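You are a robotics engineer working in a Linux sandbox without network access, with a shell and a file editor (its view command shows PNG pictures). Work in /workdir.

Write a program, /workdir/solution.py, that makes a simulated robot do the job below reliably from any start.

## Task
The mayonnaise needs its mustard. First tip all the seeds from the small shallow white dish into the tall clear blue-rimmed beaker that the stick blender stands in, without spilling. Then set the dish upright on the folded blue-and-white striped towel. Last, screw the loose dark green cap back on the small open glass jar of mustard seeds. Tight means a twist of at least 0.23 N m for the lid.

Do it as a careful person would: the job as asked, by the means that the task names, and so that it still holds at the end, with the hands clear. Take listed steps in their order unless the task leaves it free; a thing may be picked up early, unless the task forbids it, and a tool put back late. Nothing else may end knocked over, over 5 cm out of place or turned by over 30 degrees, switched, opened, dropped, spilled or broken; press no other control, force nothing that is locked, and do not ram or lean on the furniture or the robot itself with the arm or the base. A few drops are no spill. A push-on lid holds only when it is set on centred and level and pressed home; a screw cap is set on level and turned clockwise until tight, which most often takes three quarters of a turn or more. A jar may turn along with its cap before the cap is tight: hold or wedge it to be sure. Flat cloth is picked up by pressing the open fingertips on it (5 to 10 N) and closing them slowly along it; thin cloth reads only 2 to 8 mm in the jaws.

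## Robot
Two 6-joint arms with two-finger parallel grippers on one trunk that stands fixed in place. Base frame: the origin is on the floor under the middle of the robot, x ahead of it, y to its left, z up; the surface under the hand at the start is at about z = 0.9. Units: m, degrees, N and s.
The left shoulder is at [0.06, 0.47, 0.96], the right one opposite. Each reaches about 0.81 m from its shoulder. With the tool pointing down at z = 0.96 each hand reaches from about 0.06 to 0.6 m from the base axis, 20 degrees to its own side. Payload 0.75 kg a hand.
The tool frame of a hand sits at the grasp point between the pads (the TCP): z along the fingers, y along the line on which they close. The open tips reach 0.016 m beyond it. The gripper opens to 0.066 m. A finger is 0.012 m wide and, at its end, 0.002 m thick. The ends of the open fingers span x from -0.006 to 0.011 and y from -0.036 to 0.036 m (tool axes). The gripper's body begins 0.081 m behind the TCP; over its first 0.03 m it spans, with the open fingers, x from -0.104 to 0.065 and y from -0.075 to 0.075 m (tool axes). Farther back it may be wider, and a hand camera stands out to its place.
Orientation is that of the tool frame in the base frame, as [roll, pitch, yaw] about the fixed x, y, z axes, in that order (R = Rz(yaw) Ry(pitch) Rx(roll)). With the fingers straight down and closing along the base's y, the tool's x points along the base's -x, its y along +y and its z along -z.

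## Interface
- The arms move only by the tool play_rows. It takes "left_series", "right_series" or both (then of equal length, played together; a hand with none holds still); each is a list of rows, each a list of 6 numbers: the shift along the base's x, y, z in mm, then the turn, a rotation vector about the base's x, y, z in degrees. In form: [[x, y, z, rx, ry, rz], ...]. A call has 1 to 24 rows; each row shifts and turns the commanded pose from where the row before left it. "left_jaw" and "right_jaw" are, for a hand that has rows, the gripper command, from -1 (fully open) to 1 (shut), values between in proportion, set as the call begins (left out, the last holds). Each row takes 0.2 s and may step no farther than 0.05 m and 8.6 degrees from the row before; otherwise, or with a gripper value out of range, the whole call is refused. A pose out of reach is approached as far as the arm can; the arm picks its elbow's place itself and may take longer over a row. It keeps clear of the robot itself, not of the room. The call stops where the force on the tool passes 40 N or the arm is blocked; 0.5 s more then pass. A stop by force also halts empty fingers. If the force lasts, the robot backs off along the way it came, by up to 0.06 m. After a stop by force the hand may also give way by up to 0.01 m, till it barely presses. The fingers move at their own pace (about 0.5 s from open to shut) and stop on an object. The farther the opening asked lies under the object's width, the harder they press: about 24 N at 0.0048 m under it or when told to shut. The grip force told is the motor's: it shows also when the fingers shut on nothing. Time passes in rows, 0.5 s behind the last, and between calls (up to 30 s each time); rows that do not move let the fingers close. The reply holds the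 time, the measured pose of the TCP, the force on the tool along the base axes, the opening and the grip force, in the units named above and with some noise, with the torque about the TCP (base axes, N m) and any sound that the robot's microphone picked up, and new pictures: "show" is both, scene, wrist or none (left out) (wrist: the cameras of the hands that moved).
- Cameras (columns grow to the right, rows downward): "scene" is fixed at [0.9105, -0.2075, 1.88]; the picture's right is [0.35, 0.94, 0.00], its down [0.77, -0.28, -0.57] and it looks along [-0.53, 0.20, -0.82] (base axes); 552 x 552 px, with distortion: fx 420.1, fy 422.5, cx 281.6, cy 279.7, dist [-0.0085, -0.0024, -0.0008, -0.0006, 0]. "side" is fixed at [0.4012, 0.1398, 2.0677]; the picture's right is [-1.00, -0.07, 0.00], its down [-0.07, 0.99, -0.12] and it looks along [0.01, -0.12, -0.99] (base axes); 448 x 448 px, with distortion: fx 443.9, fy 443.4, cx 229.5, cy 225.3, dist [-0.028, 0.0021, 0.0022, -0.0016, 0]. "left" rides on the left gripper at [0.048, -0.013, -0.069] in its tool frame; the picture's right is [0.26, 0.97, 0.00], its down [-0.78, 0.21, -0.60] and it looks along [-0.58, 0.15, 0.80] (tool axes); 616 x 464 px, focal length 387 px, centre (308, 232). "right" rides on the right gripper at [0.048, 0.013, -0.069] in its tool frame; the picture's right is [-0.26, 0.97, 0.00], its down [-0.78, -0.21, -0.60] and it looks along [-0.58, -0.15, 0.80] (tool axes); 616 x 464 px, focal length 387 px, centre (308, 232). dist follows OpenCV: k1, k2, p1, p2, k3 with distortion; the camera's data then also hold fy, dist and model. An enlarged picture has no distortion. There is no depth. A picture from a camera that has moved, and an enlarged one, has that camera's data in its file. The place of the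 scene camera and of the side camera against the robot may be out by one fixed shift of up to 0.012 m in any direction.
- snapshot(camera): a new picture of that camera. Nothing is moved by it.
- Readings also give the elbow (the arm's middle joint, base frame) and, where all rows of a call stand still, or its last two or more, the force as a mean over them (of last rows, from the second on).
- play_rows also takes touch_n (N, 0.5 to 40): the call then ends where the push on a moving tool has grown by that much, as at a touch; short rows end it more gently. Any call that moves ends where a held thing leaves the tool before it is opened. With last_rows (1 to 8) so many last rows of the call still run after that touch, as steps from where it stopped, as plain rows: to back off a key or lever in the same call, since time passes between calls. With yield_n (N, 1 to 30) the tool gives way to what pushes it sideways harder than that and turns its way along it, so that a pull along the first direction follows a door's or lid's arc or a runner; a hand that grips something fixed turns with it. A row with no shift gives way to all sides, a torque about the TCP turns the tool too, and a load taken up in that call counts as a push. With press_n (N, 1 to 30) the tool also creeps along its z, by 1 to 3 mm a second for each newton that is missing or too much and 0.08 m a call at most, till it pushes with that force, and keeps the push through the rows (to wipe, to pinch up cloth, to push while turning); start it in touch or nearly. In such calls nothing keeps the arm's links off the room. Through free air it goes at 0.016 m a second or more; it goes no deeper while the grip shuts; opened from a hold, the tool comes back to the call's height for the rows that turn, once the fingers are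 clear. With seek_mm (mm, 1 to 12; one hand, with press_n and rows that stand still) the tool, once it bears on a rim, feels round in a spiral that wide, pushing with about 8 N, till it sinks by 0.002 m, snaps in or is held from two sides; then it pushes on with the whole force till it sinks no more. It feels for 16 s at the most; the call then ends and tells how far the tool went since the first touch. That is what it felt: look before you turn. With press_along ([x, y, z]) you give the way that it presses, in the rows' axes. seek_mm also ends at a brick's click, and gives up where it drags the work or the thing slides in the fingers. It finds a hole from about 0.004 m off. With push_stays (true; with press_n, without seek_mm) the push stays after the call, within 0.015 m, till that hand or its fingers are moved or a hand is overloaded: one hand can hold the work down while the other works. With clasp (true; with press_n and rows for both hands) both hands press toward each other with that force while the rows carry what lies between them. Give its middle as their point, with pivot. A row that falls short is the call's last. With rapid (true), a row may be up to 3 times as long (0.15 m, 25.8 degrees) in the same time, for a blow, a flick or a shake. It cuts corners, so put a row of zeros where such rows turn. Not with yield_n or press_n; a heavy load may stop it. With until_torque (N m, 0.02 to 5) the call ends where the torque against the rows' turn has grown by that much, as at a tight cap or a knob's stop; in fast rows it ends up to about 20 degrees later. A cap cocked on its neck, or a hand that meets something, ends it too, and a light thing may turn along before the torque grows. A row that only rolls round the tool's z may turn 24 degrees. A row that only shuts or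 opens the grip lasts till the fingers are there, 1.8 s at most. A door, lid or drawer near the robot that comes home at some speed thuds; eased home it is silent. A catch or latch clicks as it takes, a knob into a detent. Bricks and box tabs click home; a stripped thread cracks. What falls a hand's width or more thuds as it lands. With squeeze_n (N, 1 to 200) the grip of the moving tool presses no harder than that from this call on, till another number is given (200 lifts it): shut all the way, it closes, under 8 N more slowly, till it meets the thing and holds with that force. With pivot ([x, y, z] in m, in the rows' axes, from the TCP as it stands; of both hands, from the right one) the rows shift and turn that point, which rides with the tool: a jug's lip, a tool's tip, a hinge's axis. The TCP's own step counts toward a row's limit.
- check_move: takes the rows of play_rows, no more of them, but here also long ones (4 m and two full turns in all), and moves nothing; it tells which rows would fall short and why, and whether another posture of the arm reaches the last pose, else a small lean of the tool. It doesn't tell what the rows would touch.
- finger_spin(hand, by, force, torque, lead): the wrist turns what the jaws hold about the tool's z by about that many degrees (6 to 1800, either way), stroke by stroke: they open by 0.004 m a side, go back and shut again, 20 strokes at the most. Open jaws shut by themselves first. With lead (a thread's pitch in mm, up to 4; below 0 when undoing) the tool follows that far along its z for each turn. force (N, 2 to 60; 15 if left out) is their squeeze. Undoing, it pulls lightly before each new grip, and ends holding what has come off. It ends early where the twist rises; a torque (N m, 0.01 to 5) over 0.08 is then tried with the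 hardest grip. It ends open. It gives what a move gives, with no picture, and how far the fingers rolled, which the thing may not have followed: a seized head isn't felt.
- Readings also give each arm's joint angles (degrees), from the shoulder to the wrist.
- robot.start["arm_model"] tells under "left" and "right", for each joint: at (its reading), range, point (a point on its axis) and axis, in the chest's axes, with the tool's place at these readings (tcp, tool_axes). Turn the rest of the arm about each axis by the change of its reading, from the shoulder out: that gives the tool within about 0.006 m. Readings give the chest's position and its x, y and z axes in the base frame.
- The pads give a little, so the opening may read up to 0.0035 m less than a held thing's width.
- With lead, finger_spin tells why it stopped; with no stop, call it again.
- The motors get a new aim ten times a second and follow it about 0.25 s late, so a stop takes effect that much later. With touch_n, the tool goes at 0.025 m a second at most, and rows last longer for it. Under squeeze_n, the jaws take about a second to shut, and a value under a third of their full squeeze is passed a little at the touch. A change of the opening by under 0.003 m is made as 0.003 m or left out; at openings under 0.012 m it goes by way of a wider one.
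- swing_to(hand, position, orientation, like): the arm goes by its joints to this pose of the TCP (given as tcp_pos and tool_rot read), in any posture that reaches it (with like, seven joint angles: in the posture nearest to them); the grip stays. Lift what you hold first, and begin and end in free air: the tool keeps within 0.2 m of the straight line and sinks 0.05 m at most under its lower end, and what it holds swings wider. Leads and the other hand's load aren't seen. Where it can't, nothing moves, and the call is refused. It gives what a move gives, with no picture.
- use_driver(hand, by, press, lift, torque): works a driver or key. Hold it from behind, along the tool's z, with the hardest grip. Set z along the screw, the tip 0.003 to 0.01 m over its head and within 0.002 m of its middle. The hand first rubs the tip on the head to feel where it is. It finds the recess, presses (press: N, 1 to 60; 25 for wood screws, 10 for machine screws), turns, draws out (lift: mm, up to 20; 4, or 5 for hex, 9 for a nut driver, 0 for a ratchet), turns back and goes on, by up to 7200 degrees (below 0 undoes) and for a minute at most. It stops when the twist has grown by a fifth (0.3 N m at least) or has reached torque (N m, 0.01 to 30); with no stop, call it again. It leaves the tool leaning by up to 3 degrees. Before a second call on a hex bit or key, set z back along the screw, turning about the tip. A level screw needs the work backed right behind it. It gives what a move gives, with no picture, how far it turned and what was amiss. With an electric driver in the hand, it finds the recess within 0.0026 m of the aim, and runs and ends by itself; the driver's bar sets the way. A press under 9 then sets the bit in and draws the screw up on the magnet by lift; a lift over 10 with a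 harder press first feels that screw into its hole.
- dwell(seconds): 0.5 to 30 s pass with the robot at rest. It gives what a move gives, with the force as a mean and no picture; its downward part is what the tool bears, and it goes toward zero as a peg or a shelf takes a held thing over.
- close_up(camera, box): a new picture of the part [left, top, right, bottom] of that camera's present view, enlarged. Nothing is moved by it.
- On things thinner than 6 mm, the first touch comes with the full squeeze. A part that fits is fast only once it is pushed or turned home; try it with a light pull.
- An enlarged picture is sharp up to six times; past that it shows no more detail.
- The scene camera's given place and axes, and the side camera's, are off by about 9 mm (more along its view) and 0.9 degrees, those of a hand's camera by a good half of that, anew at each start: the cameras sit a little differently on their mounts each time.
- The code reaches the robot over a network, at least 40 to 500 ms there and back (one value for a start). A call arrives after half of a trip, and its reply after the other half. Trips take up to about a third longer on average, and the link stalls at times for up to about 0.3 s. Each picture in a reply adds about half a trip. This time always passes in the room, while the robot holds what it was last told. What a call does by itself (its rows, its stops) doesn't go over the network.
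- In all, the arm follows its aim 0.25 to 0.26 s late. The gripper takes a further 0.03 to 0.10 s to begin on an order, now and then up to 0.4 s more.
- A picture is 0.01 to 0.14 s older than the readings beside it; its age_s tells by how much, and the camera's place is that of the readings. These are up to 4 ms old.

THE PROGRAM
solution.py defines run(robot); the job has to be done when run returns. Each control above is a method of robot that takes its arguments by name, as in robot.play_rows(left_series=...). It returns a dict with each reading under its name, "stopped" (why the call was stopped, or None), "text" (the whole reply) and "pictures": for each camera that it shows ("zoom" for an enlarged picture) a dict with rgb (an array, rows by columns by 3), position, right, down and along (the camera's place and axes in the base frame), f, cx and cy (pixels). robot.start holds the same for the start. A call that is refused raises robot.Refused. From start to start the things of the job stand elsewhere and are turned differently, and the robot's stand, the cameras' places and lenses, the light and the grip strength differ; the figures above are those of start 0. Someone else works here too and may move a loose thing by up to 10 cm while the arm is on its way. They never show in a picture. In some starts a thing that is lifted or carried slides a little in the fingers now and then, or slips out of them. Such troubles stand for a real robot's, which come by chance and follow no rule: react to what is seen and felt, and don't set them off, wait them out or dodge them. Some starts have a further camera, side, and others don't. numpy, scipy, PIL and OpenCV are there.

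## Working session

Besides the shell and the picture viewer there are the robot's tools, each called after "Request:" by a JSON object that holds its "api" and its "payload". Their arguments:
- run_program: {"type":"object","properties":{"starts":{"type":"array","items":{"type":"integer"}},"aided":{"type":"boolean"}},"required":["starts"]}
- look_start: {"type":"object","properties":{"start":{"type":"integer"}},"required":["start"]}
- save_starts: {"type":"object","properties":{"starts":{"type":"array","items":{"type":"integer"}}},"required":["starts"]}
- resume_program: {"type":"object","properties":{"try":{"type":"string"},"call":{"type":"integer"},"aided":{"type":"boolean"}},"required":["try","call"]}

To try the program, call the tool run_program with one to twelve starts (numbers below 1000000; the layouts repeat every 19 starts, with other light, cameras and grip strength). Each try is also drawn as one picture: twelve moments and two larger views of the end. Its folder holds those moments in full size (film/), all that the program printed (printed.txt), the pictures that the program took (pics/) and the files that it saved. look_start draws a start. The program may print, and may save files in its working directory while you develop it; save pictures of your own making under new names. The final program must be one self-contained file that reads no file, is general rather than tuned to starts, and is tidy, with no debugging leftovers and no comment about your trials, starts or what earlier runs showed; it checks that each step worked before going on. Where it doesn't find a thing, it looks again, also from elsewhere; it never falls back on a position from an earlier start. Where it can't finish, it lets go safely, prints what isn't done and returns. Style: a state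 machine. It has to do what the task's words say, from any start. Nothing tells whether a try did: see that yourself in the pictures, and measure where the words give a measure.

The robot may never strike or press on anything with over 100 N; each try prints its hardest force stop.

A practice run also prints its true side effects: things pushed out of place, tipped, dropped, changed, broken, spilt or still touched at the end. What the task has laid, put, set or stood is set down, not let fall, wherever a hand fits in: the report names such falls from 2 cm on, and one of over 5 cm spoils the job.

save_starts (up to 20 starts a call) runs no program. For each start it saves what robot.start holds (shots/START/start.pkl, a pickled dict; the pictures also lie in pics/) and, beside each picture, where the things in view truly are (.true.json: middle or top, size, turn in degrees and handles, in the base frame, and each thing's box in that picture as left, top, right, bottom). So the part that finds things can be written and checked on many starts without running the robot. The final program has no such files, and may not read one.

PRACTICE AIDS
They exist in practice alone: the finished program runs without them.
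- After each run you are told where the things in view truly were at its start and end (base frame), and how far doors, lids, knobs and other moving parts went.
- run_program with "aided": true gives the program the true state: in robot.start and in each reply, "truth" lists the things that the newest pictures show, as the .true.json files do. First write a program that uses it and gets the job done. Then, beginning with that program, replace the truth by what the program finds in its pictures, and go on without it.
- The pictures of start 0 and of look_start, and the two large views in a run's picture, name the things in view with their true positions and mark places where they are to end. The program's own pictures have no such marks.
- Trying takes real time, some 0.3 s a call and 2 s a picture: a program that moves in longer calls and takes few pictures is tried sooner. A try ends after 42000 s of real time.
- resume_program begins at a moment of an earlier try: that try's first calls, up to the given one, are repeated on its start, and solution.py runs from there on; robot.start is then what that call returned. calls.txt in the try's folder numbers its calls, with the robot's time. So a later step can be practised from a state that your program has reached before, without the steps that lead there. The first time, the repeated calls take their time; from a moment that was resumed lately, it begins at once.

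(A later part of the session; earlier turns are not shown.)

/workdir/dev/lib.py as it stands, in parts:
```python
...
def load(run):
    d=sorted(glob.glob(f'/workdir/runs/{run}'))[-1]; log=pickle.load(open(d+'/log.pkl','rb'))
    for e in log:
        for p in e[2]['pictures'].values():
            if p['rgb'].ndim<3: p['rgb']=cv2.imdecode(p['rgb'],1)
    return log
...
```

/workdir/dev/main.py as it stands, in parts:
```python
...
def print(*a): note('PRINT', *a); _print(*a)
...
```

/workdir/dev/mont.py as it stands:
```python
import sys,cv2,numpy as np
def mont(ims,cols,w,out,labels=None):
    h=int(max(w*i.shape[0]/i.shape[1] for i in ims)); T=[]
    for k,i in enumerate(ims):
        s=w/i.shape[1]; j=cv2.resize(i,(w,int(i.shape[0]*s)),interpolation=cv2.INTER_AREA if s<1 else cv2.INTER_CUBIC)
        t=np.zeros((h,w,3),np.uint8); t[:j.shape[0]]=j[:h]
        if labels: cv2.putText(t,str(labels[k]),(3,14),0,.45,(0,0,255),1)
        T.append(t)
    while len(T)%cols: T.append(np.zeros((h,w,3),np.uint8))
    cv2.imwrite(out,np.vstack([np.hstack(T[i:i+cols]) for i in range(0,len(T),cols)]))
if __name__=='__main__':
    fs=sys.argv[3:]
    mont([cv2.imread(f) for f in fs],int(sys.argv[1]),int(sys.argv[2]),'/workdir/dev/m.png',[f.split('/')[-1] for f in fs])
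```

```bash
cd /workdir; cat src/80_job.py
```

```text
# --------------------------------------------------------------------------------------
# The job, as a state machine. Each state is a method that returns the next state.
# --------------------------------------------------------------------------------------

State = enum.Enum("State", "SURVEY PINCH_DISH CARRY_DISH POUR SET_DISH PASS_DISH CHECK_DISH HOLD_JAR SIGHT_NECK "
                           "GRIP_CAP CARRY_CAP CENTRE_CAP SEAT_CAP SCREW_CAP UNSCREW_CAP TIGHTEN_CAP RELEASE_JAR "
                           "PARK RECOVER GIVE_UP DONE")
MOST_VISITS, MOST_RECOVERIES, MOST_POURS, MOST_SEATINGS = 30, 10, 3, 6
CAP_OPENING, TIGHT, LEAST_TURN, MOST_TURN = 0.054, 0.23, 150.0, 900.0
HELD_WIDTH = {"dish": (0.0012, 0.014), "jar": (0.036, 0.048), "cap": (0.031, 0.043)}
SQUEEZE = {"dish": 13, "jar": FULL_SQUEEZE, "cap": FULL_SQUEEZE}    # a dish that shifts in a hard grip flings its seeds


class Job:
    def __init__(self, robot):
        self.link, self.world = Link(robot), World()
        self.arms = {hand: Arm(hand, self.link, self.world) for hand in HANDS}
        self.left, self.right = self.arms["left"], self.arms["right"]
        self.eyes = Eyes(self.link, self.world, self.arms)
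        self.dish_arm = self.left
        self.dish_is_tilted = self.dish_is_empty = self.dish_is_set = self.cap_is_on = self.cap_is_tight = False
        self.tilting = self.jar_home = self.stroke_start = self.neck_sighting = self.first_sighting = None
        self.pours, self.seatings, self.turned, self.idle_twist = 0, 0, 0.0, 0.0

    def run(self, state):
        visits = collections.Counter()
        while state is not State.DONE:
            visits[state] += 1
            if visits[state] > (MOST_RECOVERIES if state is State.RECOVER else MOST_VISITS):
                state = State.GIVE_UP
            try:
                state = getattr(self, state.name.lower())()
            except Trouble as trouble:
                print(f"{state.name}: {trouble}")
                state = State.RECOVER
        for part, done in (("tipping all the seeds into the beaker", self.dish_is_empty),
                           ("setting the dish on the towel", self.dish_is_set),
                           ("screwing the cap tight", self.cap_is_tight)):
            print(f"{'Done' if done else 'Not done'}: {part}.")

    # ---- Steps that several states share ----

    def room(self, arm, ignore=(), width=None, load=None):
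        held = [] if arm.load is None else [arm.load.name]
        body = hand_balls(arm.hand, arm.width if width is None else width, load or arm.load)
        return Room(self.world, arm.hand, body, self.arms[OTHER[arm.hand]].balls(), [*ignore, *held])

    def go_to_rest(self, arm):
        if np.abs(arm.joints_read - arm.rest).max() > 10:
            arm.travel(self.room(arm), arm.rest, within=0.03)

    def search(self, name):
        """Look for the thing with all cameras, with the free arms in one place after another."""
        for arm, swing in ((self.left, -35), (self.left, -58), (self.left, -12), (self.left, 35),
                           (self.right, 50), (self.right, 28)):
            if arm.load is None:
                arm.travel(self.room(arm), arm.rest + [swing, 12, -14, 0, 6, 0], within=0.03)
                found = self.eyes.glance(arm, name) or self.eyes.spot(name)
                if arm is self.right:
                    self.go_to_rest(arm)
                if found:
                    return
        raise Trouble(f"the {name} is nowhere to be seen")

    def inspect(self, arm, name):
        """Have a close look at the thing with the hand's camera."""
        if arm.width < 0.06:
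            arm.set_jaws(FULL_OPENING)
        for distance in (0.2, 0.26, 0.17):
            room = self.room(arm)
            middle = self.world.place(name) + PATCHES[name][0] * UP
            q = lookout(room, self.world.mount[arm.hand], middle, arm.joints, distance)
            if q is not None:
                arm.travel(room, q, within=0.02)
                if self.eyes.glance(arm, name):
                    return
                if not self.eyes.spot(name):
                    self.search(name)
        raise Trouble(f"the {arm.hand} hand gets no good look at the {name}")

    def has_moved(self, arm, name):
        before = self.world.place(name)
        if not self.eyes.glance(arm, name, 0.012):
            self.eyes.spot(name)
        return norm(self.world.place(name) - before) > 0.012

    def line_up(self, arm, name, aim, doubt=0.012):
        """Take the hand to its aim, a function of the thing's place, until its camera confirms that it is there."""
        planned = self.world.place(name)
        for _ in range(4):
            arm.move(aim(self.world.place(name)), 0.012, within=0.002)
            expected = apply(inverse(arm.tool), self.world.place(name) + SHAPES[name].height / 2 * UP)
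            if not self.eyes.glance(arm, name, doubt) or norm(self.world.place(name) - planned) > 0.02:
                raise Trouble(f"the {name} isn't where the {arm.hand} hand was to take it")
            if norm(apply(arm.tool, expected) - SHAPES[name].height / 2 * UP - self.world.place(name)) < 0.004:
                return
        raise Trouble(f"the {arm.hand} hand can't line up with the {name}")

    def hover(self, arm, tool, heights, enough=0.012):
        """Go to the lowest of these heights over the pose that leaves enough room, or else to the clearest."""
        room = self.room(arm)
        q = postures(arm.hand, pose(np.outer(heights, UP)) @ tool)[0]
        q = q[np.isfinite(room.cost(q, 0.003))]
        if not len(q):
            raise Trouble(f"the {arm.hand} hand has no room to come down")
        arm.travel(room, q[np.minimum(room.clearance(q), enough).argmax()])

    @staticmethod
    def holds(arm):
        return arm.width > HELD_WIDTH[arm.load.name][0]

    def check_load(self, arm):
        """Make sure that the hand still holds its load, and see how that sits now."""
        if not self.holds(arm):
            raise Trouble(f"the {arm.load.name} isn't in the {arm.hand} hand")
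        self.eyes.load_seen(arm)

    @staticmethod
    def close_on(arm, name, frame):
        """Shut the fingers softly, which centres the thing in that pose between them, then grip it."""
        arm.set_jaws(0, squeeze_n=2)
        arm.set_jaws(arm.width + 0.002, squeeze_n=FULL_SQUEEZE)
        arm.set_jaws(0, squeeze_n=SQUEEZE[name])
        least, most = HELD_WIDTH[name]
        if not least < arm.width < most:
            raise Trouble(f"the fingers have missed the {name}")
        arm.take(name, inverse(arm.tool) @ frame)

    def put_down(self, arm, place, droop=0.0):
        """Stand the load level on the place below it, and let go. A drooping dish is rolled level as it lands."""
        if droop:
            arm.take("dish", arm.load.taken)
            down = arm.holding_at(place)
            arm.move(shifted(down, droop * (UP + 0.8 * arm.held[:3, 0])), 0.008, within=0.002, tries=2)
            arm.set_jaws(0, squeeze_n=4)
            arm.move(shifted(down, 0.005 * UP), 0.004, within=0.002, tries=1)
        else:
            down = arm.holding_at(place)
            arm.move(shifted(down, 0.008 * UP), 0.012, within=0.003, tries=2)
            arm.move(down, 0.005, within=0.002, tries=1)
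        self.world.set_moved(arm.load.name, pose(place))
        arm.let_go(arm.width + 0.015)

    def set_aside(self, arm, dislike):
        """Stand the load on a bare place with room round it and a low dislike, keeping it upright on the way."""
        room, droop = self.room(arm), droop_of(arm.load) if self.has_slipped(arm) else 0.0
        in_hand = arm.load.taken if droop else arm.load.frame
        places = np.array([(x, y, self.world.counter_z) for x, y in PLAN[::10, ::10].reshape(-1, 2)])
        gaps = self.world.gaps_round(arm.load.name, places)
        for i in ranked(np.where(gaps > 0.012, dislike(places) - 2 * np.minimum(gaps, 0.05), np.inf), 40):
            q, _ = way_to_set_down(room, [places[i] + droop * UP], in_hand, arm.joints)
            if q is None:
                continue
            path = level_carry(room, in_hand, arm.joints, q)
            if path is not None:
                arm.follow(path, 0.018)
            elif self.world.poured:
                arm.travel(room, q)
            else:
                continue
            self.check_load(arm)
            self.put_down(arm, places[i], droop)
            return
        raise Trouble(f"there is no place to leave the {arm.load.name}")

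    def back_off(self, arm):
        """Draw the open hand away from what it stands round: a level one backward, any other upward."""
        if self.room(arm).clearance(arm.joints) < 0.012:
            along = arm.tool[:3, 2]
            backward = shifted(arm.tool, 0.012 * UP - 0.065 * along * [1, 1, 0])
            path = [arm.joints]
            for tool in straight(arm.tool, backward if along[2] > -0.35 else drawn_up(arm.tool, 0.033), 0.004):
                path.append(joints_near(arm.hand, path[-1], tool))
            arm.follow(path, 0.012)

    # ---- Finding everything ----

    def survey(self):
        for arm in self.arms.values():
            if arm.hand not in self.world.mount:
                self.eyes.calibrate(arm)
        for name in [name for name in THINGS if not self.eyes.spot(name, cameras=2)]:
            self.search(name)
        for name in ("beaker", "cap", "jar"):
            self.inspect(self.left, name)
        return State.PINCH_DISH

    # ---- The seeds and the dish ----

    def best_pinch(self, arm):
        """The grip and the posture for taking the dish, if there are any; by choice such that it can be poured."""
        room, options = self.room(arm, ["dish", "towel"], PINCH_OPENING), []
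        for grip, dislike in RIM_GRIPS:
            loaded, pours = self.room(arm, ["dish"], 0.005, Load("dish", inverse(grip))), [(100, None)]
            if arm is self.left and not self.world.poured:
                pours += ways_to_pour(self.world, loaded, inverse(grip))
            pinches = ways_to_pinch(room, self.world.place("dish"), grip, arm.joints)
            options += [(dislike + a + b, grip, q, tilting, loaded) for a, q in pinches for b, tilting in pours]
        for _, grip, q, tilting, loaded in sorted(options, key=lambda option: option[0]):
            if tilting is None or level_carry(loaded, inverse(grip), q, tilting[0]) is not None:
                return grip, q
        return None, None

    def change_hands(self):
        self.go_to_rest(self.dish_arm)
        self.dish_arm = self.arms[OTHER[self.dish_arm.hand]]
        return State.PINCH_DISH

    def pinch_dish(self):
        arm = self.dish_arm
        self.inspect(arm, "dish")
        grip, q = self.best_pinch(arm)
        if grip is None:
            return self.change_hands()
        facing = (tool_pose(arm.hand, q) @ inverse(grip))[:3, :3]
        arm.set_jaws(PINCH_OPENING)
        self.hover(arm, tool_pose(arm.hand, q), [0.05, 0.07, 0.1, 0.13])
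        if self.has_moved(arm, "dish"):
            return State.PINCH_DISH
        self.line_up(arm, "dish", lambda place: drawn_up(pose(place, facing) @ grip, PINCH_DEPTH + 0.008))
        arm.move(pose(self.world.place("dish"), facing) @ grip, 0.008, within=0.0013)
        dish = arm.tool @ inverse(grip)
        self.gauge_wall(arm)
        self.close_on(arm, "dish", dish)
        arm.rise(0.03, 0.008)
        self.check_firmness(arm)
        if self.world.poured:
            return State.SET_DISH
        return State.CARRY_DISH if arm is self.left else State.PASS_DISH

    @staticmethod
    def gauge_wall(arm):
        """Find a firm depth on the dish's wall: the deeper they reach, the farther it keeps the fingers apart."""
        for _ in range(4):
            arm.set_jaws(0, squeeze_n=2)
            width = arm.width
            if WALL_WIDTH[0] < width < WALL_WIDTH[1]:
                return
            arm.set_jaws(width + 0.005, squeeze_n=FULL_SQUEEZE)
            if width < HELD_WIDTH["dish"][0]:
                break
            arm.move(drawn_up(arm.tool, 0.002 if width > WALL_WIDTH[0] else -0.005), 0.004, within=0.0012, tries=1)
        raise Trouble("the fingers find no firm place on the dish's wall")

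    @staticmethod
    def has_slipped(arm):
        return arm.load.name == "dish" and (tipping_of(arm.load) > 12 or arm.width < 0.005)

    def check_firmness(self, arm):
        self.check_load(arm)
        if self.has_slipped(arm):
            raise Trouble("the dish has slipped in the fingers")

    def check_pinch(self, arm):
        self.check_load(arm)
        if tipping_of(arm.load) > MOST_TIPPING:
            raise Trouble("the fingers barely hold the dish")

    def carry_dish(self):
        arm = self.left
        self.eyes.spot("beaker")
        room = self.room(arm)
        for _, self.tilting in ways_to_pour(self.world, room, arm.load.frame):
            path = level_carry(room, arm.load.frame, arm.joints, self.tilting[0])
            if path is not None:
                break
        else:
            raise Trouble("there is no way to pour with this grip")
        planned = arm.load.frame
        if arm.held[2, 3] < self.world.counter_z + 0.1:
            rising, path = np.array_split(path, 2)
            arm.follow(rising, 0.018)
            self.check_firmness(arm)
        arm.follow(path, 0.018)
        self.check_pinch(arm)
        slid = norm(change_between(planned, arm.load.frame)[:3]) > 0.007
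        return State.CARRY_DISH if self.has_moved(arm, "beaker") or slid else State.POUR

    def pour(self):
        arm = self.left
        self.dish_is_tilted = True
        arm.follow(self.tilting[:14], 0.02)
        arm.settle(self.tilting[13], 0.004, tries=2)
        self.check_pinch(arm)
        arm.follow(self.tilting[14:], 0.011, pause=6)
        self.tilt_back()
        self.check_pinch(arm)
        self.pours += 1
        self.dish_is_empty = self.eyes.seeds_left(arm) < 1
        self.world.poured = self.dish_is_empty or self.pours == MOST_POURS
        return State.SET_DISH if self.world.poured else State.CARRY_DISH

    def tilt_back(self):
        reached = norm(self.tilting - self.left.joints).argmin()
        self.left.follow(self.tilting[reached::-1], 0.03)
        self.dish_is_tilted = False

    def set_dish(self):
        arm = self.dish_arm
        self.check_pinch(arm)
        self.eyes.spot("towel")
        towel = self.world.place("towel")
        inward = unit((SHOULDER[arm.hand] - towel) * [1, 1, 0])
        places = [towel + TOWEL_HEIGHT * UP + off * inward for off in np.linspace(0, 0.028, 5)]
        q, place = way_to_set_down(self.room(arm, ["towel"]), places, arm.load.frame, arm.joints)
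        if q is None:
            return State.PASS_DISH
        arm.travel(self.room(arm), q)
        self.check_load(arm)
        if self.has_moved(arm, "towel"):
            return State.SET_DISH
        self.put_down(arm, place, droop_of(arm.load) if tipping_of(arm.load) > MOST_TIPPING else 0.0)
< truncated lines 313-314 >
...      return State.CHECK_DISH

    def pass_dish(self):
        """Leave the dish where the other hand can take it."""
        arm = self.dish_arm
        self.set_aside(arm, lambda places: np.max([norm(places - shoulder) for shoulder in SHOULDER.values()], axis=0))
        arm.rise(0.045)
        return self.change_hands()

    def dish_is_on_towel(self):
        self.eyes.spot("towel")
        return norm((self.world.place("dish") - self.world.place("towel"))[:2]) < 0.04

    def check_dish(self):
        self.inspect(self.dish_arm, "dish")
        self.go_to_rest(self.dish_arm)
        self.dish_is_set = self.dish_is_on_towel()
        if not self.dish_is_set:
            return State.PINCH_DISH
        return State.PARK if self.cap_is_tight else State.HOLD_JAR

    # ---- The jar and its cap ----

    def best_hold(self):
        """The nearest place to the jar's own where the right hand can hold it for the left, and how."""
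        home, options = self.world.place("jar"), []
        holding = self.room(self.right, ["jar"], FULL_OPENING)
        for distance in np.arange(0, 0.22, 0.015):
            for place in home + distance * heading(ALL_ROUND[::2] if distance else ALL_ROUND[:1]):
                gaps = self.world.gaps_round("jar", np.linspace(home, place, 9))
                if gaps.min() >= min(gaps[0], 0.012):
                    options += [(cost + self.capping_cost(place, q[-1]) + 25 * distance + (distance > 0),
                                 place, side, q[0]) for cost, side, q in ways_to_hold_jar(holding, home, place)]
            best = min(options, key=lambda option: option[0], default=[np.inf])
            if best[0] < 25 * distance + 3.5:
                break
        if not np.isfinite(best[0]):
            raise Trouble("the jar can't be held where both hands reach it")
        return best[1:]

    def capping_cost(self, place, holding):
        """How hard the left hand's work would be with the jar held there by the right arm in that posture."""
        body, jar = hand_balls("left", CAP_OPENING), Load("jar", inverse(tool_pose("right", holding)) @ pose(place))
        over_jar, over_cap = (Room(self.world, "left", body, arm_balls("right", holding, hand_balls("right", 0.043, load)),
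                                   ["jar", "cap"]) for load in (None, jar))
        cost, _ = way_to_screw(over_jar, pose(place + 0.008 * heading(azimuth_of(place - SHOULDER["left"]))))
        if np.isfinite(cost) and not self.cap_is_on:
            cost += way_to_reach_cap(over_cap, self.world.frames["cap"], self.left.rest, 0.04)[0]
        return cost

    def hold_jar(self):
        arm = self.right
        self.go_to_rest(self.left)
        self.inspect(arm, "jar")
        work_place, side, q = self.best_hold()
        shift = work_place - self.world.place("jar")
        arm.travel(self.room(arm), q - 4 * LOWER)
        if self.has_moved(arm, "jar"):
            return State.HOLD_JAR
        self.line_up(arm, "jar", lambda place: before_jar(place, side), 0.03)
        self.line_up(arm, "jar", lambda place: jar_grip(place - 0.045 * heading(side) + 0.006 * UP, side))
        place = self.world.place("jar")
        if self.jar_home is None:
            self.jar_home = place
        arm.move(jar_grip(place + 0.006 * UP, side), 0.012, tries=0)
        self.grip_jar(side)
        if shift.any():
            self.shift_jar(shift)
        if norm(self.held_jar() - place) > 0.005:
            self.let_jar_go()
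            self.grip_jar(side)
        arm.set_jaws(0, bearing=0.7)
        return State.SIGHT_NECK

    def grip_jar(self, side):
        self.right.move(jar_grip(self.world.place("jar"), side), 0.006, within=0.0015)
        self.close_on(self.right, "jar", self.world.frames["jar"])
        self.eyes.jar_in_hand()

    def held_jar(self):
        """The place on the counter under the jar in the right hand."""
        return np.r_[apply(self.right.held, JAR_GRIP_HEIGHT * UP)[:2], self.world.counter_z]

    def shift_jar(self, shift):
        """Carry the held jar just over the counter, and stand it down again."""
        arm, start = self.right, self.right.tool
        arm.move(shifted(start, 0.007 * UP), 0.005, within=0.004)
        arm.move(shifted(arm.tool, shift), 0.01, tries=0)
        with contextlib.suppress(HeldBack):
            arm.move(shifted(start, shift - 0.001 * UP), 0.005, within=0.0025)

    def let_jar_go(self):
        self.world.set_moved("jar", pose(self.held_jar()))
        self.right.set_jaws(0, squeeze_n=2)
        self.right.let_go(FULL_OPENING)

    def sight_neck(self):
        """Look at the held jar from three sides, in the posture in which the cap will be set on."""
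        arm = self.left
        self.world.set_moved("jar", self.world.frames["jar"])
        self.eyes.spot("jar")
        _, self.stroke_start = way_to_screw(self.room(arm, ["jar"], CAP_OPENING), self.world.frames["jar"])
        if self.stroke_start is None:
            raise Trouble("the left hand has no room over the jar")
        arm.set_jaws(FULL_OPENING)
        self.hover(arm, cap_grip(self.world.frames["jar"], self.stroke_start), [CAP_HOVER], 0.006)
        cap = self.eyes.cap_near(self.world.frames["jar"] @ pose(CAP_SET_ON * UP))
        self.cap_is_on = cap is not None
        if self.cap_is_on:
            self.note_jar(cap[:3, 3] - CAP_SET_ON * UP)
            return State.SCREW_CAP
        views = []
        for roll in (0, STROKE / 2, STROKE / 2):
            arm.follow([arm.joints + roll * ROLL], 0.04)
            views.append(self.eyes.view(arm.hand))
        place = self.eyes.jar_below(views)
        if place is None:
            raise Trouble("the jar's neck doesn't show clearly")
        self.note_jar(place)
        self.first_sighting, self.seatings = self.neck_sighting, 0
        self.idle_twist += self.twist()
        return State.GRIP_CAP

    def note_jar(self, place):
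        self.neck_sighting = self.left.joints_read, apply(inverse(self.left.tool), place)

    def sighted_jar(self, sighting=None):
        """The held jar's pose by the left arm's own measure, so that the errors of its joints cancel."""
        joints_read, in_tool = sighting or self.neck_sighting
        return pose(apply(tool_pose("left", joints_read + self.world.joint_errors("left")), in_tool))

    def grip_cap(self):
        arm = self.left
        self.inspect(arm, "cap")
        _, side = way_to_reach_cap(self.room(arm, ["cap"], CAP_OPENING), self.world.frames["cap"], arm.joints, 0.04)
        if side is None:
            raise Trouble("the left hand finds no way to take the cap")
        grip = cap_grip(pose(), side, 0.0015)
        arm.set_jaws(CAP_OPENING)
        self.hover(arm, self.world.frames["cap"] @ grip, [0.035, 0.06, 0.1])
        if self.has_moved(arm, "cap"):
            return State.GRIP_CAP
        self.line_up(arm, "cap", lambda place: pose(place + 0.02 * UP) @ grip)
        arm.move(self.world.frames["cap"] @ grip, 0.008, within=0.0015)
        self.close_on(arm, "cap", self.world.frames["cap"])
        arm.rise(0.03)
        self.check_load(arm)
        return State.CARRY_CAP

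    def carry_cap(self):
        arm = self.left
        self.hover(arm, cap_grip(self.sighted_jar(), self.stroke_start), CAP_HOVER + np.arange(0.002, 0.02, 0.006), 0.005)
        self.check_load(arm)
        return State.CENTRE_CAP

    def bring_cap_to(self, height, step, tries=0):
        """Move the held cap to this height on the jar's axis."""
        self.left.move(self.left.holding_at(apply(self.sighted_jar(), height * UP)), step, within=0.001, tries=tries)

    def cap_over_jar(self):
        """Where the held cap is, from the jar's foot."""
        self.check_load(self.left)
        return self.left.held[:3, 3] - self.sighted_jar()[:3, 3]

    def centre_cap(self):
        """Line the cap up just over the neck by the right hand's camera, which sees both from below."""
        for attempt in range(4):
            self.bring_cap_to(CAP_OVER_RIM, 0.005, tries=2)
            cap = self.cap_over_jar()
            offset = self.eyes.cap_beside_neck(cap[2])
            if offset is not None:
                self.note_jar(apply(self.sighted_jar(), cap * [1, 1, 0] - offset))
                if norm(offset) < 0.0008 + 0.0002 * attempt:
                    break
            elif norm(change_between(self.sighted_jar(), self.sighted_jar(self.first_sighting))[:2]) > 0.0035:
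                self.neck_sighting = self.first_sighting
        return State.SEAT_CAP

    def seat_cap(self):
        """Lower the cap over the neck. Where it bears on the rim instead, stir it until it drops."""
        arm = self.left
        for height, limit in ((0.094, 0.0975), (CAP_SET_ON - 0.001, 0.0945)):
            self.bring_cap_to(height, 0.003)
            cap = self.cap_over_jar()
            for radius in (0.0017, 0.0032):
                if cap[2] > limit:
                    arm.stir(radius)
                    cap = self.cap_over_jar()
            if cap[2] > limit or tilt_of(arm.held) > 8:
                self.note_jar(apply(self.sighted_jar(), np.clip(cap[2] - CAP_ON_RIM, -0.002, 0.003) * UP))
                arm.rise(CAP_OVER_RIM - height, 0.005)
                self.seatings += 1
                if self.seatings == MOST_SEATINGS:
                    raise Trouble("the cap doesn't go over the neck")
                return State.CENTRE_CAP
            self.note_jar(apply(self.sighted_jar(), cap * [1, 1, 0]))
        self.cap_is_on, self.turned = True, 0.0
        return State.SCREW_CAP

    def regrip_cap(self, azimuth):
        """Let go of the cap on the jar, roll the hand to that azimuth and take it again."""
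        arm, on_jar = self.left, self.sighted_jar() @ pose(CAP_SET_ON * UP)
        arm.let_go(CAP_OPENING)
        start = postures(arm.hand, cap_grip(on_jar, azimuth))[0]
        arm.follow([arm.joints + (start - arm.joints) * ROLL], 0.04)
        cap = self.eyes.cap_near(on_jar)
        if cap is None:
            raise Trouble("the cap doesn't show on the jar")
        level = pose(apply(cap, SHAPES["cap"].height / 2 * UP) - SHAPES["cap"].height / 2 * UP)
        self.note_jar(np.r_[level[:2, 3], self.sighted_jar()[2, 3]])
        arm.move(cap_grip(level, azimuth), 0.005, within=0.0012, tries=3)
        self.close_on(arm, "cap", cap)

    def turn_cap(self, angle, **options):
        """Turn the gripped cap along its thread, clockwise from above; True if that was stopped."""
        arm, before = self.left, self.left.joints
        end = joints_near(arm.hand, before, shifted(arm.tool, -THREAD_PITCH * angle / 360 * UP))
        stopped = arm.follow([end + angle * ROLL], 0.02, pause=3, **options)
        self.turned += (arm.joints - before) @ ROLL
        return bool(stopped)

    def twist(self):
        """The torque with which the left hand turns the cap."""
        return -self.left.reading("moment") @ self.left.tool_read[:3, 2] - self.idle_twist

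    def screw_cap(self):
        self.regrip_cap(self.stroke_start)
        if self.turn_cap(STROKE, until_torque=0.15):
            return State.TIGHTEN_CAP
        if self.turned > MOST_TURN:
            raise Trouble("the cap's thread doesn't take")
        return State.SCREW_CAP

    def unscrew_cap(self):
        """Back off a cap that has jammed before it was down."""
        self.regrip_cap(self.stroke_start - STROKE)
        self.turn_cap(-STROKE)
        if self.turned > -20:
            return State.UNSCREW_CAP
        self.turned = 0.0
        return State.SCREW_CAP

    def tighten_cap(self):
        """Turn on in small steps until the twist is well over what is asked, or grows no more."""
        self.regrip_cap(self.stroke_start)
        twists = []
        while len(twists) < 30 and np.sum(np.array(twists) > TIGHT) < 9:
            self.turn_cap(2.0)
            twists.append(self.twist())
            if len(twists) > 1 and min(twists[-2:]) > 1.55 * TIGHT:
                break
        reached = max(map(min, twists, twists[1:]))
        if reached < 1.15 * TIGHT:
            return State.SCREW_CAP
        if self.turned < LEAST_TURN:
            return State.UNSCREW_CAP
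        print(f"The cap is tightened with {reached:.2f} N m after {self.turned:.0f} degrees.")
        self.cap_is_tight = True
        self.left.let_go(CAP_OPENING)
        self.left.rise(0.028)
        return State.RELEASE_JAR

    def release_jar(self):
        self.go_to_rest(self.left)
        back = (self.jar_home - self.held_jar()) * [1, 1, 0]
        if norm(back) > 0.02:
            self.shift_jar(back)
        self.let_jar_go()
        self.back_off(self.right)
        return State.PARK

    # ---- Ending, and getting out of trouble ----

    def park(self):
        for arm in self.arms.values():
            self.go_to_rest(arm)
        if self.eyes.spot("dish") and not self.dish_is_on_towel():
            self.dish_is_set = False
            return State.PINCH_DISH
        return State.DONE

    def is_lifted(self, arm):
        """Whether the hand's load would fall if it were let go."""
        name = arm.load.name
        if not self.holds(arm) or name == "jar" or (name == "cap" and self.cap_is_on):
            return False
        self.eyes.load_seen(arm)
        return arm.held[2, 3] > self.world.counter_z + self.world.support(name, arm.held[:3, 3]) + 0.006

    def free_hand(self, arm):
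        """Leave what the hand holds standing safely, and draw the hand back."""
        arm.play([arm.aim] * 4)
        if self.dish_is_tilted:
            self.tilt_back()
        if arm.load is not None:
            place = arm.held[:3, 3]
            self.world.set_moved(arm.load.name, pose([*place[:2], self.world.counter_z]))
            if self.is_lifted(arm):
                handy = place if self.has_slipped(arm) else SHOULDER[arm.hand] + 0.36 * X
                self.set_aside(arm, lambda places: norm(places - handy) + 0.7 * norm(places - place))
        arm.let_go(min(arm.width + 0.02, FULL_OPENING))
        self.back_off(arm)

    def recover(self):
        self.free_hand(self.left)
        if not (self.cap_is_on and self.right.load and self.right.load.name == "jar" and self.holds(self.right)):
            self.go_to_rest(self.left)
            self.free_hand(self.right)
            self.go_to_rest(self.right)
        if len(self.world.frames) < len(THINGS):
            return State.SURVEY
        if not self.dish_is_set:
            return State.PINCH_DISH
        if self.right.load is None:
            return State.PARK if self.cap_is_tight else State.HOLD_JAR
        return State.RELEASE_JAR if self.cap_is_tight else State.SIGHT_NECK

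    def give_up(self):
        for step, arm in itertools.product((self.free_hand, self.go_to_rest), self.arms.values()):
            try:
                step(arm)
            except Trouble as trouble:
                print(f"GIVE_UP: {trouble}")
        return State.DONE


def run(robot):
    Job(robot).run(State.SURVEY)
```

```bash
cd /workdir; ls runs | tail -12; ls runs/029_start53 runs/029_start53/film; python dev/calls.py 029_start53 left 150 200 2>&1 | tail -60; cat dev/calls.py
```

```text
028_start40
028_start46
029_start49
029_start50
029_start51
029_start52
029_start53
029_start54
029_start55
029_start56
029_start57
029_start58
runs/029_start53:
calls.txt
check.pkl
film
film.png
log.pkl
notes.txt
pics
printed.txt
solution.py

runs/029_start53/film:
00_0s.png
01_14s.png
02_37s.png
03_59s.png
04_84s.png
05_101s.png
06_130s.png
07_161s.png
08_192s.png
09_243s.png
10_319s.png
11_356s.png
151 7 [ -1.  -5. -22.   1.   1.  -0.] -> [0.3577, 0.1623, 1.0142] [-46.  14.  80.  -1.  86. -16.] F [ 1. -0.  6.] w 0.0381 
153 6 [ 1.  0. -7.  0.  0. -0.] -> [0.3582, 0.1624, 1.0074] [-46.  14.  81.  -0.  86. -16.] F [ 2. -1. 10.] w 0.0381 
155 6 [ 0.  0.  8. -1. -1.  0.] -> [0.358, 0.1618, 1.0069] [-46.  14.  81.  -0.  85. -16.] F [ 3. -1.  1.] w 0.0539 
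156 4 [ 0.  0.  0. -0. -0. -0.] -> [0.358, 0.1617, 1.0069] [-46.  14.  81.  -0.  85. -16.] F [ 0.  0. -1.] w 0.0539 
158 4 [-4.  3.  4.  0. -0. -1.] -> [0.3565, 0.1628, 1.0051] [-46.  14.  81.  -0.  85. -16.] F [ 12. -11.   1.] w 0.0539 
159 5 [ 0.  1.  2. -0. -0. -0.] -> [0.3553, 0.1638, 1.0066] [-46.  14.  82.  -0.  85. -15.] F [ 13. -14.   3.] w 0.0539 
160 5 [ 4. -1.  4. -1. -0.  1.] -> [0.3575, 0.1641, 1.0088] [-46.  14.  81.  -0.  85. -16.] F [ 5. -5. -3.] w 0.0539 
161 5 [ -3.  -1. -17.   2.   2.  -0.] -> [0.3553, 0.1644, 1.0057] [-46.  14.  82.  -0.  85. -16.] F [ 4. -3.  6.] w 0.0539 
162 6 [ 2.  0.  8. -1. -1.  0.] -> [0.3551, 0.1642, 1.0057] [-46.  14.  82.  -0.  85. -16.] F [0. 0. 0.] w 0.0389 
163 6 [-0. -0.  0. -0.  0. -0.] -> [0.3553, 0.1641, 1.006] [-46.  14.  82.  -0.  85. -16.] F [ 1. -1.  0.] w 0.0418 
164 6 [ 0. -0.  0. -0. -0.  0.] -> [0.3554, 0.1639, 1.0062] [-46.  14.  82.  -0.  85. -16.] F [ 1. -1. -1.] w 0.0381 
165 24 [  0.  -0.  -1.  -0.  -1. -91.] -> [0.3564, 0.1642, 1.0081] [-46.  14.  82.  -1.  85.  76.] F [-1.  2. -3.] w 0.0381 
166 11 [  0.  -0.  -0.  -0.  -0. -29.] -> [0.3565, 0.1646, 1.0107] [-45.  14.  81.  -1.  86. 105.] F [-6.  7. -5.] w 0.0381 
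167 6 [ 0. -0.  0. -0. -0.  0.] -> [0.3559, 0.1636, 1.0111] [-46.  14.  81.  -1.  86. 105.] F [-5.  6. -4.] w 0.0539 
168 19 [  0.   0.   0.   0.   1. 120.] -> [0.3568, 0.1633, 1.0084] [-46.  14.  81.  -0.  85. -15.] F [ 2. -1.  0.] w 0.0539 
170 4 [-2. -0. -8.  1.  1. -0.] -> [0.3553, 0.1626, 1.0082] [-46.  14.  82.  -0.  85. -15.] F [-0.  1.  2.] w 0.0539 
171 5 [2. 2. 0. 0. 0. 0.] -> [0.3558, 0.1637, 1.0072] [-46.  14.  82.  -0.  86. -16.] F [-4.  5. -0.] w 0.0539 
172 6 [-0. -2.  8. -1. -1. -0.] -> [0.3556, 0.1634, 1.0075] [-46.  14.  81.  -0.  86. -16.] F [ 1. -0.  0.] w 0.0381 
173 6 [-0. -0.  0. -0.  0.  0.] -> [0.3558, 0.163, 1.008] [-46.  14.  81.  -0.  86. -16.] F [ 0.  0. -1.] w 0.04 
174 6 [ 0. -0.  1. -0. -0. -0.] -> [0.356, 0.1629, 1.0087] [-46.  14.  81.  -0.  86. -16.] F [-4.  6. -1.] w 0.0372 
175 24 [  0.  -0.  -1.  -0.  -0. -91.] -> [0.3559, 0.1632, 1.0105] [-46.  14.  81.  -1.  86.  75.] F [-7.  8. -6.] w 0.0372 
176 11 [  0.  -0.  -0.  -0.  -0. -29.] -> [0.3559, 0.1628, 1.0122] [-46.  14.  80.  -1.  86. 104.] F [-1.  2.  1.] w 0.0372 
177 6 [ 0. -0.  1. -0. -0.  0.] -> [0.3559, 0.1627, 1.0122] [-46.  14.  80.  -1.  86. 104.] F [-2.  4. -1.] w 0.0541 
178 19 [  0.   0.   0.   0.   1. 120.] -> [0.3566, 0.1616, 1.0094] [-46.  14.  81.  -0.  85. -15.] F [ 6. -6.  2.] w 0.0541 
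180 5 [ 6.  4. -4.  1.  1.  0.] -> [0.3596, 0.1656, 1.0104] [-45.  14.  81.  -0.  86. -15.] F [-11.  11.  -6.] w 0.0541 
181 6 [-2.  0.  5. -1. -0. -0.] -> [0.3595, 0.1653, 1.0106] [-45.  14.  81.  -0.  86. -15.] F [ 2. -2.  2.] w 0.0396 
182 6 [-0. -0.  0. -0. -0. -0.] -> [0.3594, 0.1656, 1.0112] [-45.  14.  81.  -0.  86. -15.] F [ 3. -2.  3.] w 0.0411 
183 6 [ 0.  0.  1.  0. -0.  0.] -> [0.3592, 0.1654, 1.0112] [-45.  14.  81.  -0.  86. -15.] F [-0.  0. -1.] w 0.0394 
184 24 [  0.  -0.  -1.  -1.  -0. -91.] -> [0.3591, 0.1654, 1.0113] [-45.  14.  81.  -0.  86. -14.] F [-5.  6. -6.] w 0.0392 STOP
185 6 [0. 0. 0. 0. 0. 0.] -> [0.3591, 0.1653, 1.0115] [-45.  14.  81.  -0.  86. -14.] F [-5.  6. -4.] w 0.0541 
186 4 [ 0.  0.  0.  0. -0.  1.] -> [0.3592, 0.1652, 1.0116] [-45.  14.  80.  -0.  86. -16.] F [-5.  6. -3.] w 0.0541 
188 4 [ 5. -1. -5.  0.  0. -1.] -> [0.3612, 0.1646, 1.0101] [-45.  14.  80.  -0.  86. -15.] F [-7.  5.  0.] w 0.0541 
189 6 [-3.  1.  5. -0. -0. -0.] -> [0.3608, 0.1641, 1.01] [-45.  14.  80.  -0.  86. -15.] F [ 0.  0. -0.] w 0.0398 
190 6 [-0. -0. -0. -0.  0. -0.] -> [0.3602, 0.1648, 1.0104] [-45.  14.  80.  -0.  86. -15.] F [-7.  8. -6.] w 0.0418 
191 6 [-0.  0.  0.  0.  0. -0.] -> [0.3598, 0.1648, 1.0106] [-45.  14.  80.  -1.  86. -16.] F [-8.  7. -7.] w 0.0392 
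192 5 [ 0. -0. -0. -0.  0. -2.] -> [0.3599, 0.1648, 1.0106] [-45.  14.  80.  -1.  86. -14.] F [ 1. -3.  1.] w 0.0392 
193 5 [ 0. -0. -0. -0.  0. -2.] -> [0.3599, 0.1648, 1.0105] [-45.  14.  80.  -1.  86. -13.] F [ 1. -2.  1.] w 0.0392 
194 5 [ 0. -0. -0. -0.  0. -2.] -> [0.3595, 0.1645, 1.0104] [-45.  14.  80.  -1.  86. -11.] F [ 1. -3.  1.] w 0.0392 
195 6 [-0. -0.  0.  0.  0.  0.] -> [0.3596, 0.1646, 1.0103] [-45.  14.  80.  -1.  86.  -9.] F [ 1. -2.  2.] w 0.0541 
196 6 [-0.  1. 36. -1. -1.  0.] -> [0.36, 0.1638, 1.0394] [-45.  14.  75.  -1.  92.  -9.] F [-4.  3. -7.] w 0.0541 
197 16 [-66. 307. 113.   1.   0.  36.] -> [0.3001, 0.4711, 1.1628] [  0. -19.  90.  -0. 110.   0.] F [10. -1.  7.] w 0.0541 
# usage: calls.py run hand from to
exec(open('/workdir/dev/lib.py').read())
log=load(sys.argv[1]); h=sys.argv[2]
for i in range(int(sys.argv[3]),min(int(sys.argv[4])+1,len(log))):
    c,k,r,_=log[i]
    if h+'_series' in k: print(i,len(k[h+'_series']),np.sum(k[h+'_series'],0).round(),'->',r[h+'_tcp_pos'],(np.delete(r[h+'_joint angles'],2)*JOINT_SENSE[h]).round(),'F',np.round(r[h+'_contact_force']),'w',r[h+'_width'],'STOP' if r['stopped'] else '')
```

```bash
cd /workdir; python dev/calls.py 029_start53 right 150 200 2>&1 | tail -60; ls runs/029_start53/pics | tail -50 | tr '\n' ' '
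```

```text
198 6 [ 1. -0.  6.  1. -0. -0.] -> [0.3564, 0.1544, 0.9692] [ 65.  40.  82.   1. -25.  -0.] F [-1.  2.  0.] w 0.0418 
199 6 [-0.  0. -0.  0. -0. -0.] -> [0.3566, 0.1546, 0.9703] [ 65.  40.  82.   1. -26.  -0.] F [1. 0. 0.] w 0.0658 
200 9 [-29. -59.  18.   1.  -0.   0.] -> [0.3295, 0.0971, 0.9835] [ 65.  29. 100.   1. -33.  -0.] F [ 7. 16. -6.] w 0.0658 
140_left.json 140_left.png 143_left.json 143_left.png 145_left.json 145_left.png 152_left.json 152_left.png 156_left.json 156_left.png 160_left.json 160_left.png 161_right.json 161_right.png 166_left.json 166_left.png 167_right.json 167_right.png 169_left.json 169_left.png 170_right.json 170_right.png 174_left.json 174_left.png 175_right.json 175_right.png 178_left.json 178_left.png 180_left.json 180_left.png 183_left.json 183_left.png 197_left.json 197_left.png 209_left.json 209_left.png 217_left.json 217_left.png 236_scene.json 236_scene.png 237_zoom.json 237_zoom.png 238_scene.json 238_scene.png 239_zoom.json 239_zoom.png 240_zoom.json 240_zoom.png 241_zoom.json 241_zoom.png 
```

```bash
cd /workdir; cat dev/show.py; cat dev/lib.py | head -70; python - <<'E' 2>&1 | tail -40
exec(open('/workdir/dev/lib.py').read())
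log=load('029_start53')
for i,(c,k,r,_) in enumerate(log):
    if i>130 and c in('snapshot','close_up'): print(i,c,k)
E
```

```text
exec(open('/workdir/dev/lib.py').read())
log=load(sys.argv[1]); ims=[];lab=[]
size=int(sys.argv[2]); cols=int(sys.argv[3])
for i in map(int,sys.argv[4:]):
    for c,p in log[i][2]['pictures'].items(): ims.append(p['rgb']); lab.append(f'{i} {c}')
sheet(ims,cols,size,lab)
import glob,sys,pickle,json
sys.path.insert(0,'/workdir/dev')
for _f in sorted(glob.glob('/workdir/src/*.py')): exec(compile(open(_f).read(),_f,'exec'))
from mont import mont
np.set_printoptions(precision=4,suppress=True,linewidth=200)
def rpose(r,h): return pose(r[h+'_tcp_pos'],Rotation.from_euler('xyz',r[h+'_tool_rot'],degrees=True).as_matrix())
def truth(s):
    T={}
    for f in glob.glob(f'/workdir/shots/{s%19}/pics/*.true.json'):
        for t in json.load(open(f))['things']: T[t['name']]=t
    return {k:np.array(T[n]['centre'][:2]+[.9]) for k,n in NAMES.items()}
NAMES=dict(dish='dish of mustard seeds',jar='mustard seed jar',cap='lid',beaker='blending beaker',towel='folded tea towel')
def hand_view(r,h,mount,key=None):
    t=rpose(r,h); v=View(r['pictures'][key or h],h); v.frame=t@mount; hide_fingers(v,h,t,r[h+'_width']); v.rgb=r['pictures'][key or h]['rgb']; return v
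def mount_of(log,h):
    r=log[0][2]; nom=inverse(rpose(r,h))@View(r['pictures'][h]).given
    sh=[(View(r['pictures'][h]),r[h+'_width']) for t,k,r in log if t in('start','width','home','over') and h in r['pictures'] and r[h+'_width']>.045]
    return camera_mount(h,nom,sh)
def draw(v,rgb,shape,frame,size=None):
    pts,n,e=shape.outline(v,frame); u=v.project(apply(frame,pts)); c=(u.min(0)+u.max(0))/2; q=max(np.ptp(u,axis=0))*.6; k=(size or 300)/2/q
    M=np.array([[k,0,-(c[0]-q)*k],[0,k,-(c[1]-q)*k]]); im=cv2.warpAffine(rgb[...,::-1].copy(),M,(size or 300,)*2,flags=cv2.INTER_CUBIC)
    for p,ee in zip(u[::2]*k+M[:,2],e[::2]): cv2.circle(im,(int(p[0]*16),int(p[1]*16)),14,(0,0,255) if ee<2 else (0,255,0),-1,cv2.LINE_AA,4)
    return im
def load(run):
    d=sorted(glob.glob(f'/workdir/runs/{run}'))[-1]; log=pickle.load(open(d+'/log.pkl','rb'))
    for e in log:
        for p in e[2]['pictures'].values():
            if p['rgb'].ndim<3: p['rgb']=cv2.imdecode(p['rgb'],1)
    return log
def sheet(ims,cols,width,labels=None):
    out=[]
    H=int(width*max(i.shape[0]/i.shape[1] for i in ims))+1
    for k,i in enumerate(ims):
        i=cv2.resize(np.ascontiguousarray(i[...,::-1]),(width,int(width*i.shape[0]/i.shape[1])),interpolation=cv2.INTER_AREA); i=np.pad(i,((0,H-i.shape[0]),(0,0),(0,0)))
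        if labels: cv2.putText(i,str(labels[k]),(3,14),0,.5,(0,0,255),1,cv2.LINE_AA)
        out.append(i)
    while len(out)%cols: out.append(out[0]*0)
    cv2.imwrite('/workdir/dev/m.png',np.vstack([np.hstack(out[i:i+cols]) for i in range(0,len(out),cols)]))
def pics(log,idx): return [list(log[i][2]['pictures'].values())[0]['rgb'] for i in idx]
def overlay(log,i,k=-1,mask=True):
    e=log[i]; p=list(e[2]['pictures'].values())[0]; im=p['rgb'].copy()
    if 'fits' not in e[3]: return im
    n,vf,g,a,fr,m,s=e[3]['fits'][k]; v=View(p); v.frame=vf
    if mask:
        free=cv2.imdecode(e[3]['free'],0); im[cv2.Canny(free,50,100)>0]=(0,255,255)
    pts,_,ed=SHAPES[n].outline(v,fr)
    for u,ee in zip(v.project(apply(fr,pts))[::2],ed[::2]): cv2.circle(im,tuple(np.clip(u,-999,9999).astype(int).tolist()),2,(255,0,0) if ee<2 else (0,200,0),-1)
    return im
def logged_view(log,i,k=0):
    e=log[i]; c,p=list(e[2]['pictures'].items())[0]; v=View(p,e[1].get('camera')); v.frame=e[3]['fits'][k][1]; v.free=cv2.imdecode(e[3]['free'],0).astype(np.float32)/255; v.rgb=p['rgb']; return v,e[3]['fits'][k][2]
def job_at(run,state,n=0):
    C=pickle.load(open(sorted(glob.glob('/workdir/runs/'+run))[-1]+'/check.pkl','rb')); d=[x for x in map(pickle.loads,C.values()) if x['state']==state][n]
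    j=Job.__new__(Job); j.link=Link.__new__(Link); j.link.readings=d['readings']; j.world=World(); j.world.__dict__.update(d['world']); j.__dict__.update(d['job'])
    j.arms={h:Arm(h,j.link,j.world) for h in HANDS}; j.left,j.right=j.arms['left'],j.arms['right']
    for h,a in j.arms.items(): a.__dict__.update(d['arms'][h]); a.load=a.load and Load(*a.load)
    j.eyes=Eyes.__new__(Eyes); j.eyes.__dict__.update(d['eyes'],link=j.link,world=j.world,arms=j.arms); j.dish_arm=j.arms[d['dish_arm']]; return j
132 snapshot {'camera': 'left'}
136 snapshot {'camera': 'left'}
137 snapshot {'camera': 'right'}
141 snapshot {'camera': 'left'}
142 snapshot {'camera': 'right'}
144 snapshot {'camera': 'left'}
145 snapshot {'camera': 'right'}
149 snapshot {'camera': 'left'}
150 snapshot {'camera': 'right'}
152 snapshot {'camera': 'left'}
154 snapshot {'camera': 'left'}
157 snapshot {'camera': 'left'}
169 snapshot {'camera': 'left'}
179 snapshot {'camera': 'left'}
187 snapshot {'camera': 'left'}
204 snapshot {'camera': 'scene'}
205 close_up {'camera': 'scene', 'box': [311, 296, 407, 392]}
206 snapshot {'camera': 'scene'}
207 close_up {'camera': 'scene', 'box': [62, 299, 186, 423]}
208 close_up {'camera': 'side', 'box': [84, 195, 170, 281]}
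209 close_up {'camera': 'scene', 'box': [132, 242, 370, 480]}
```

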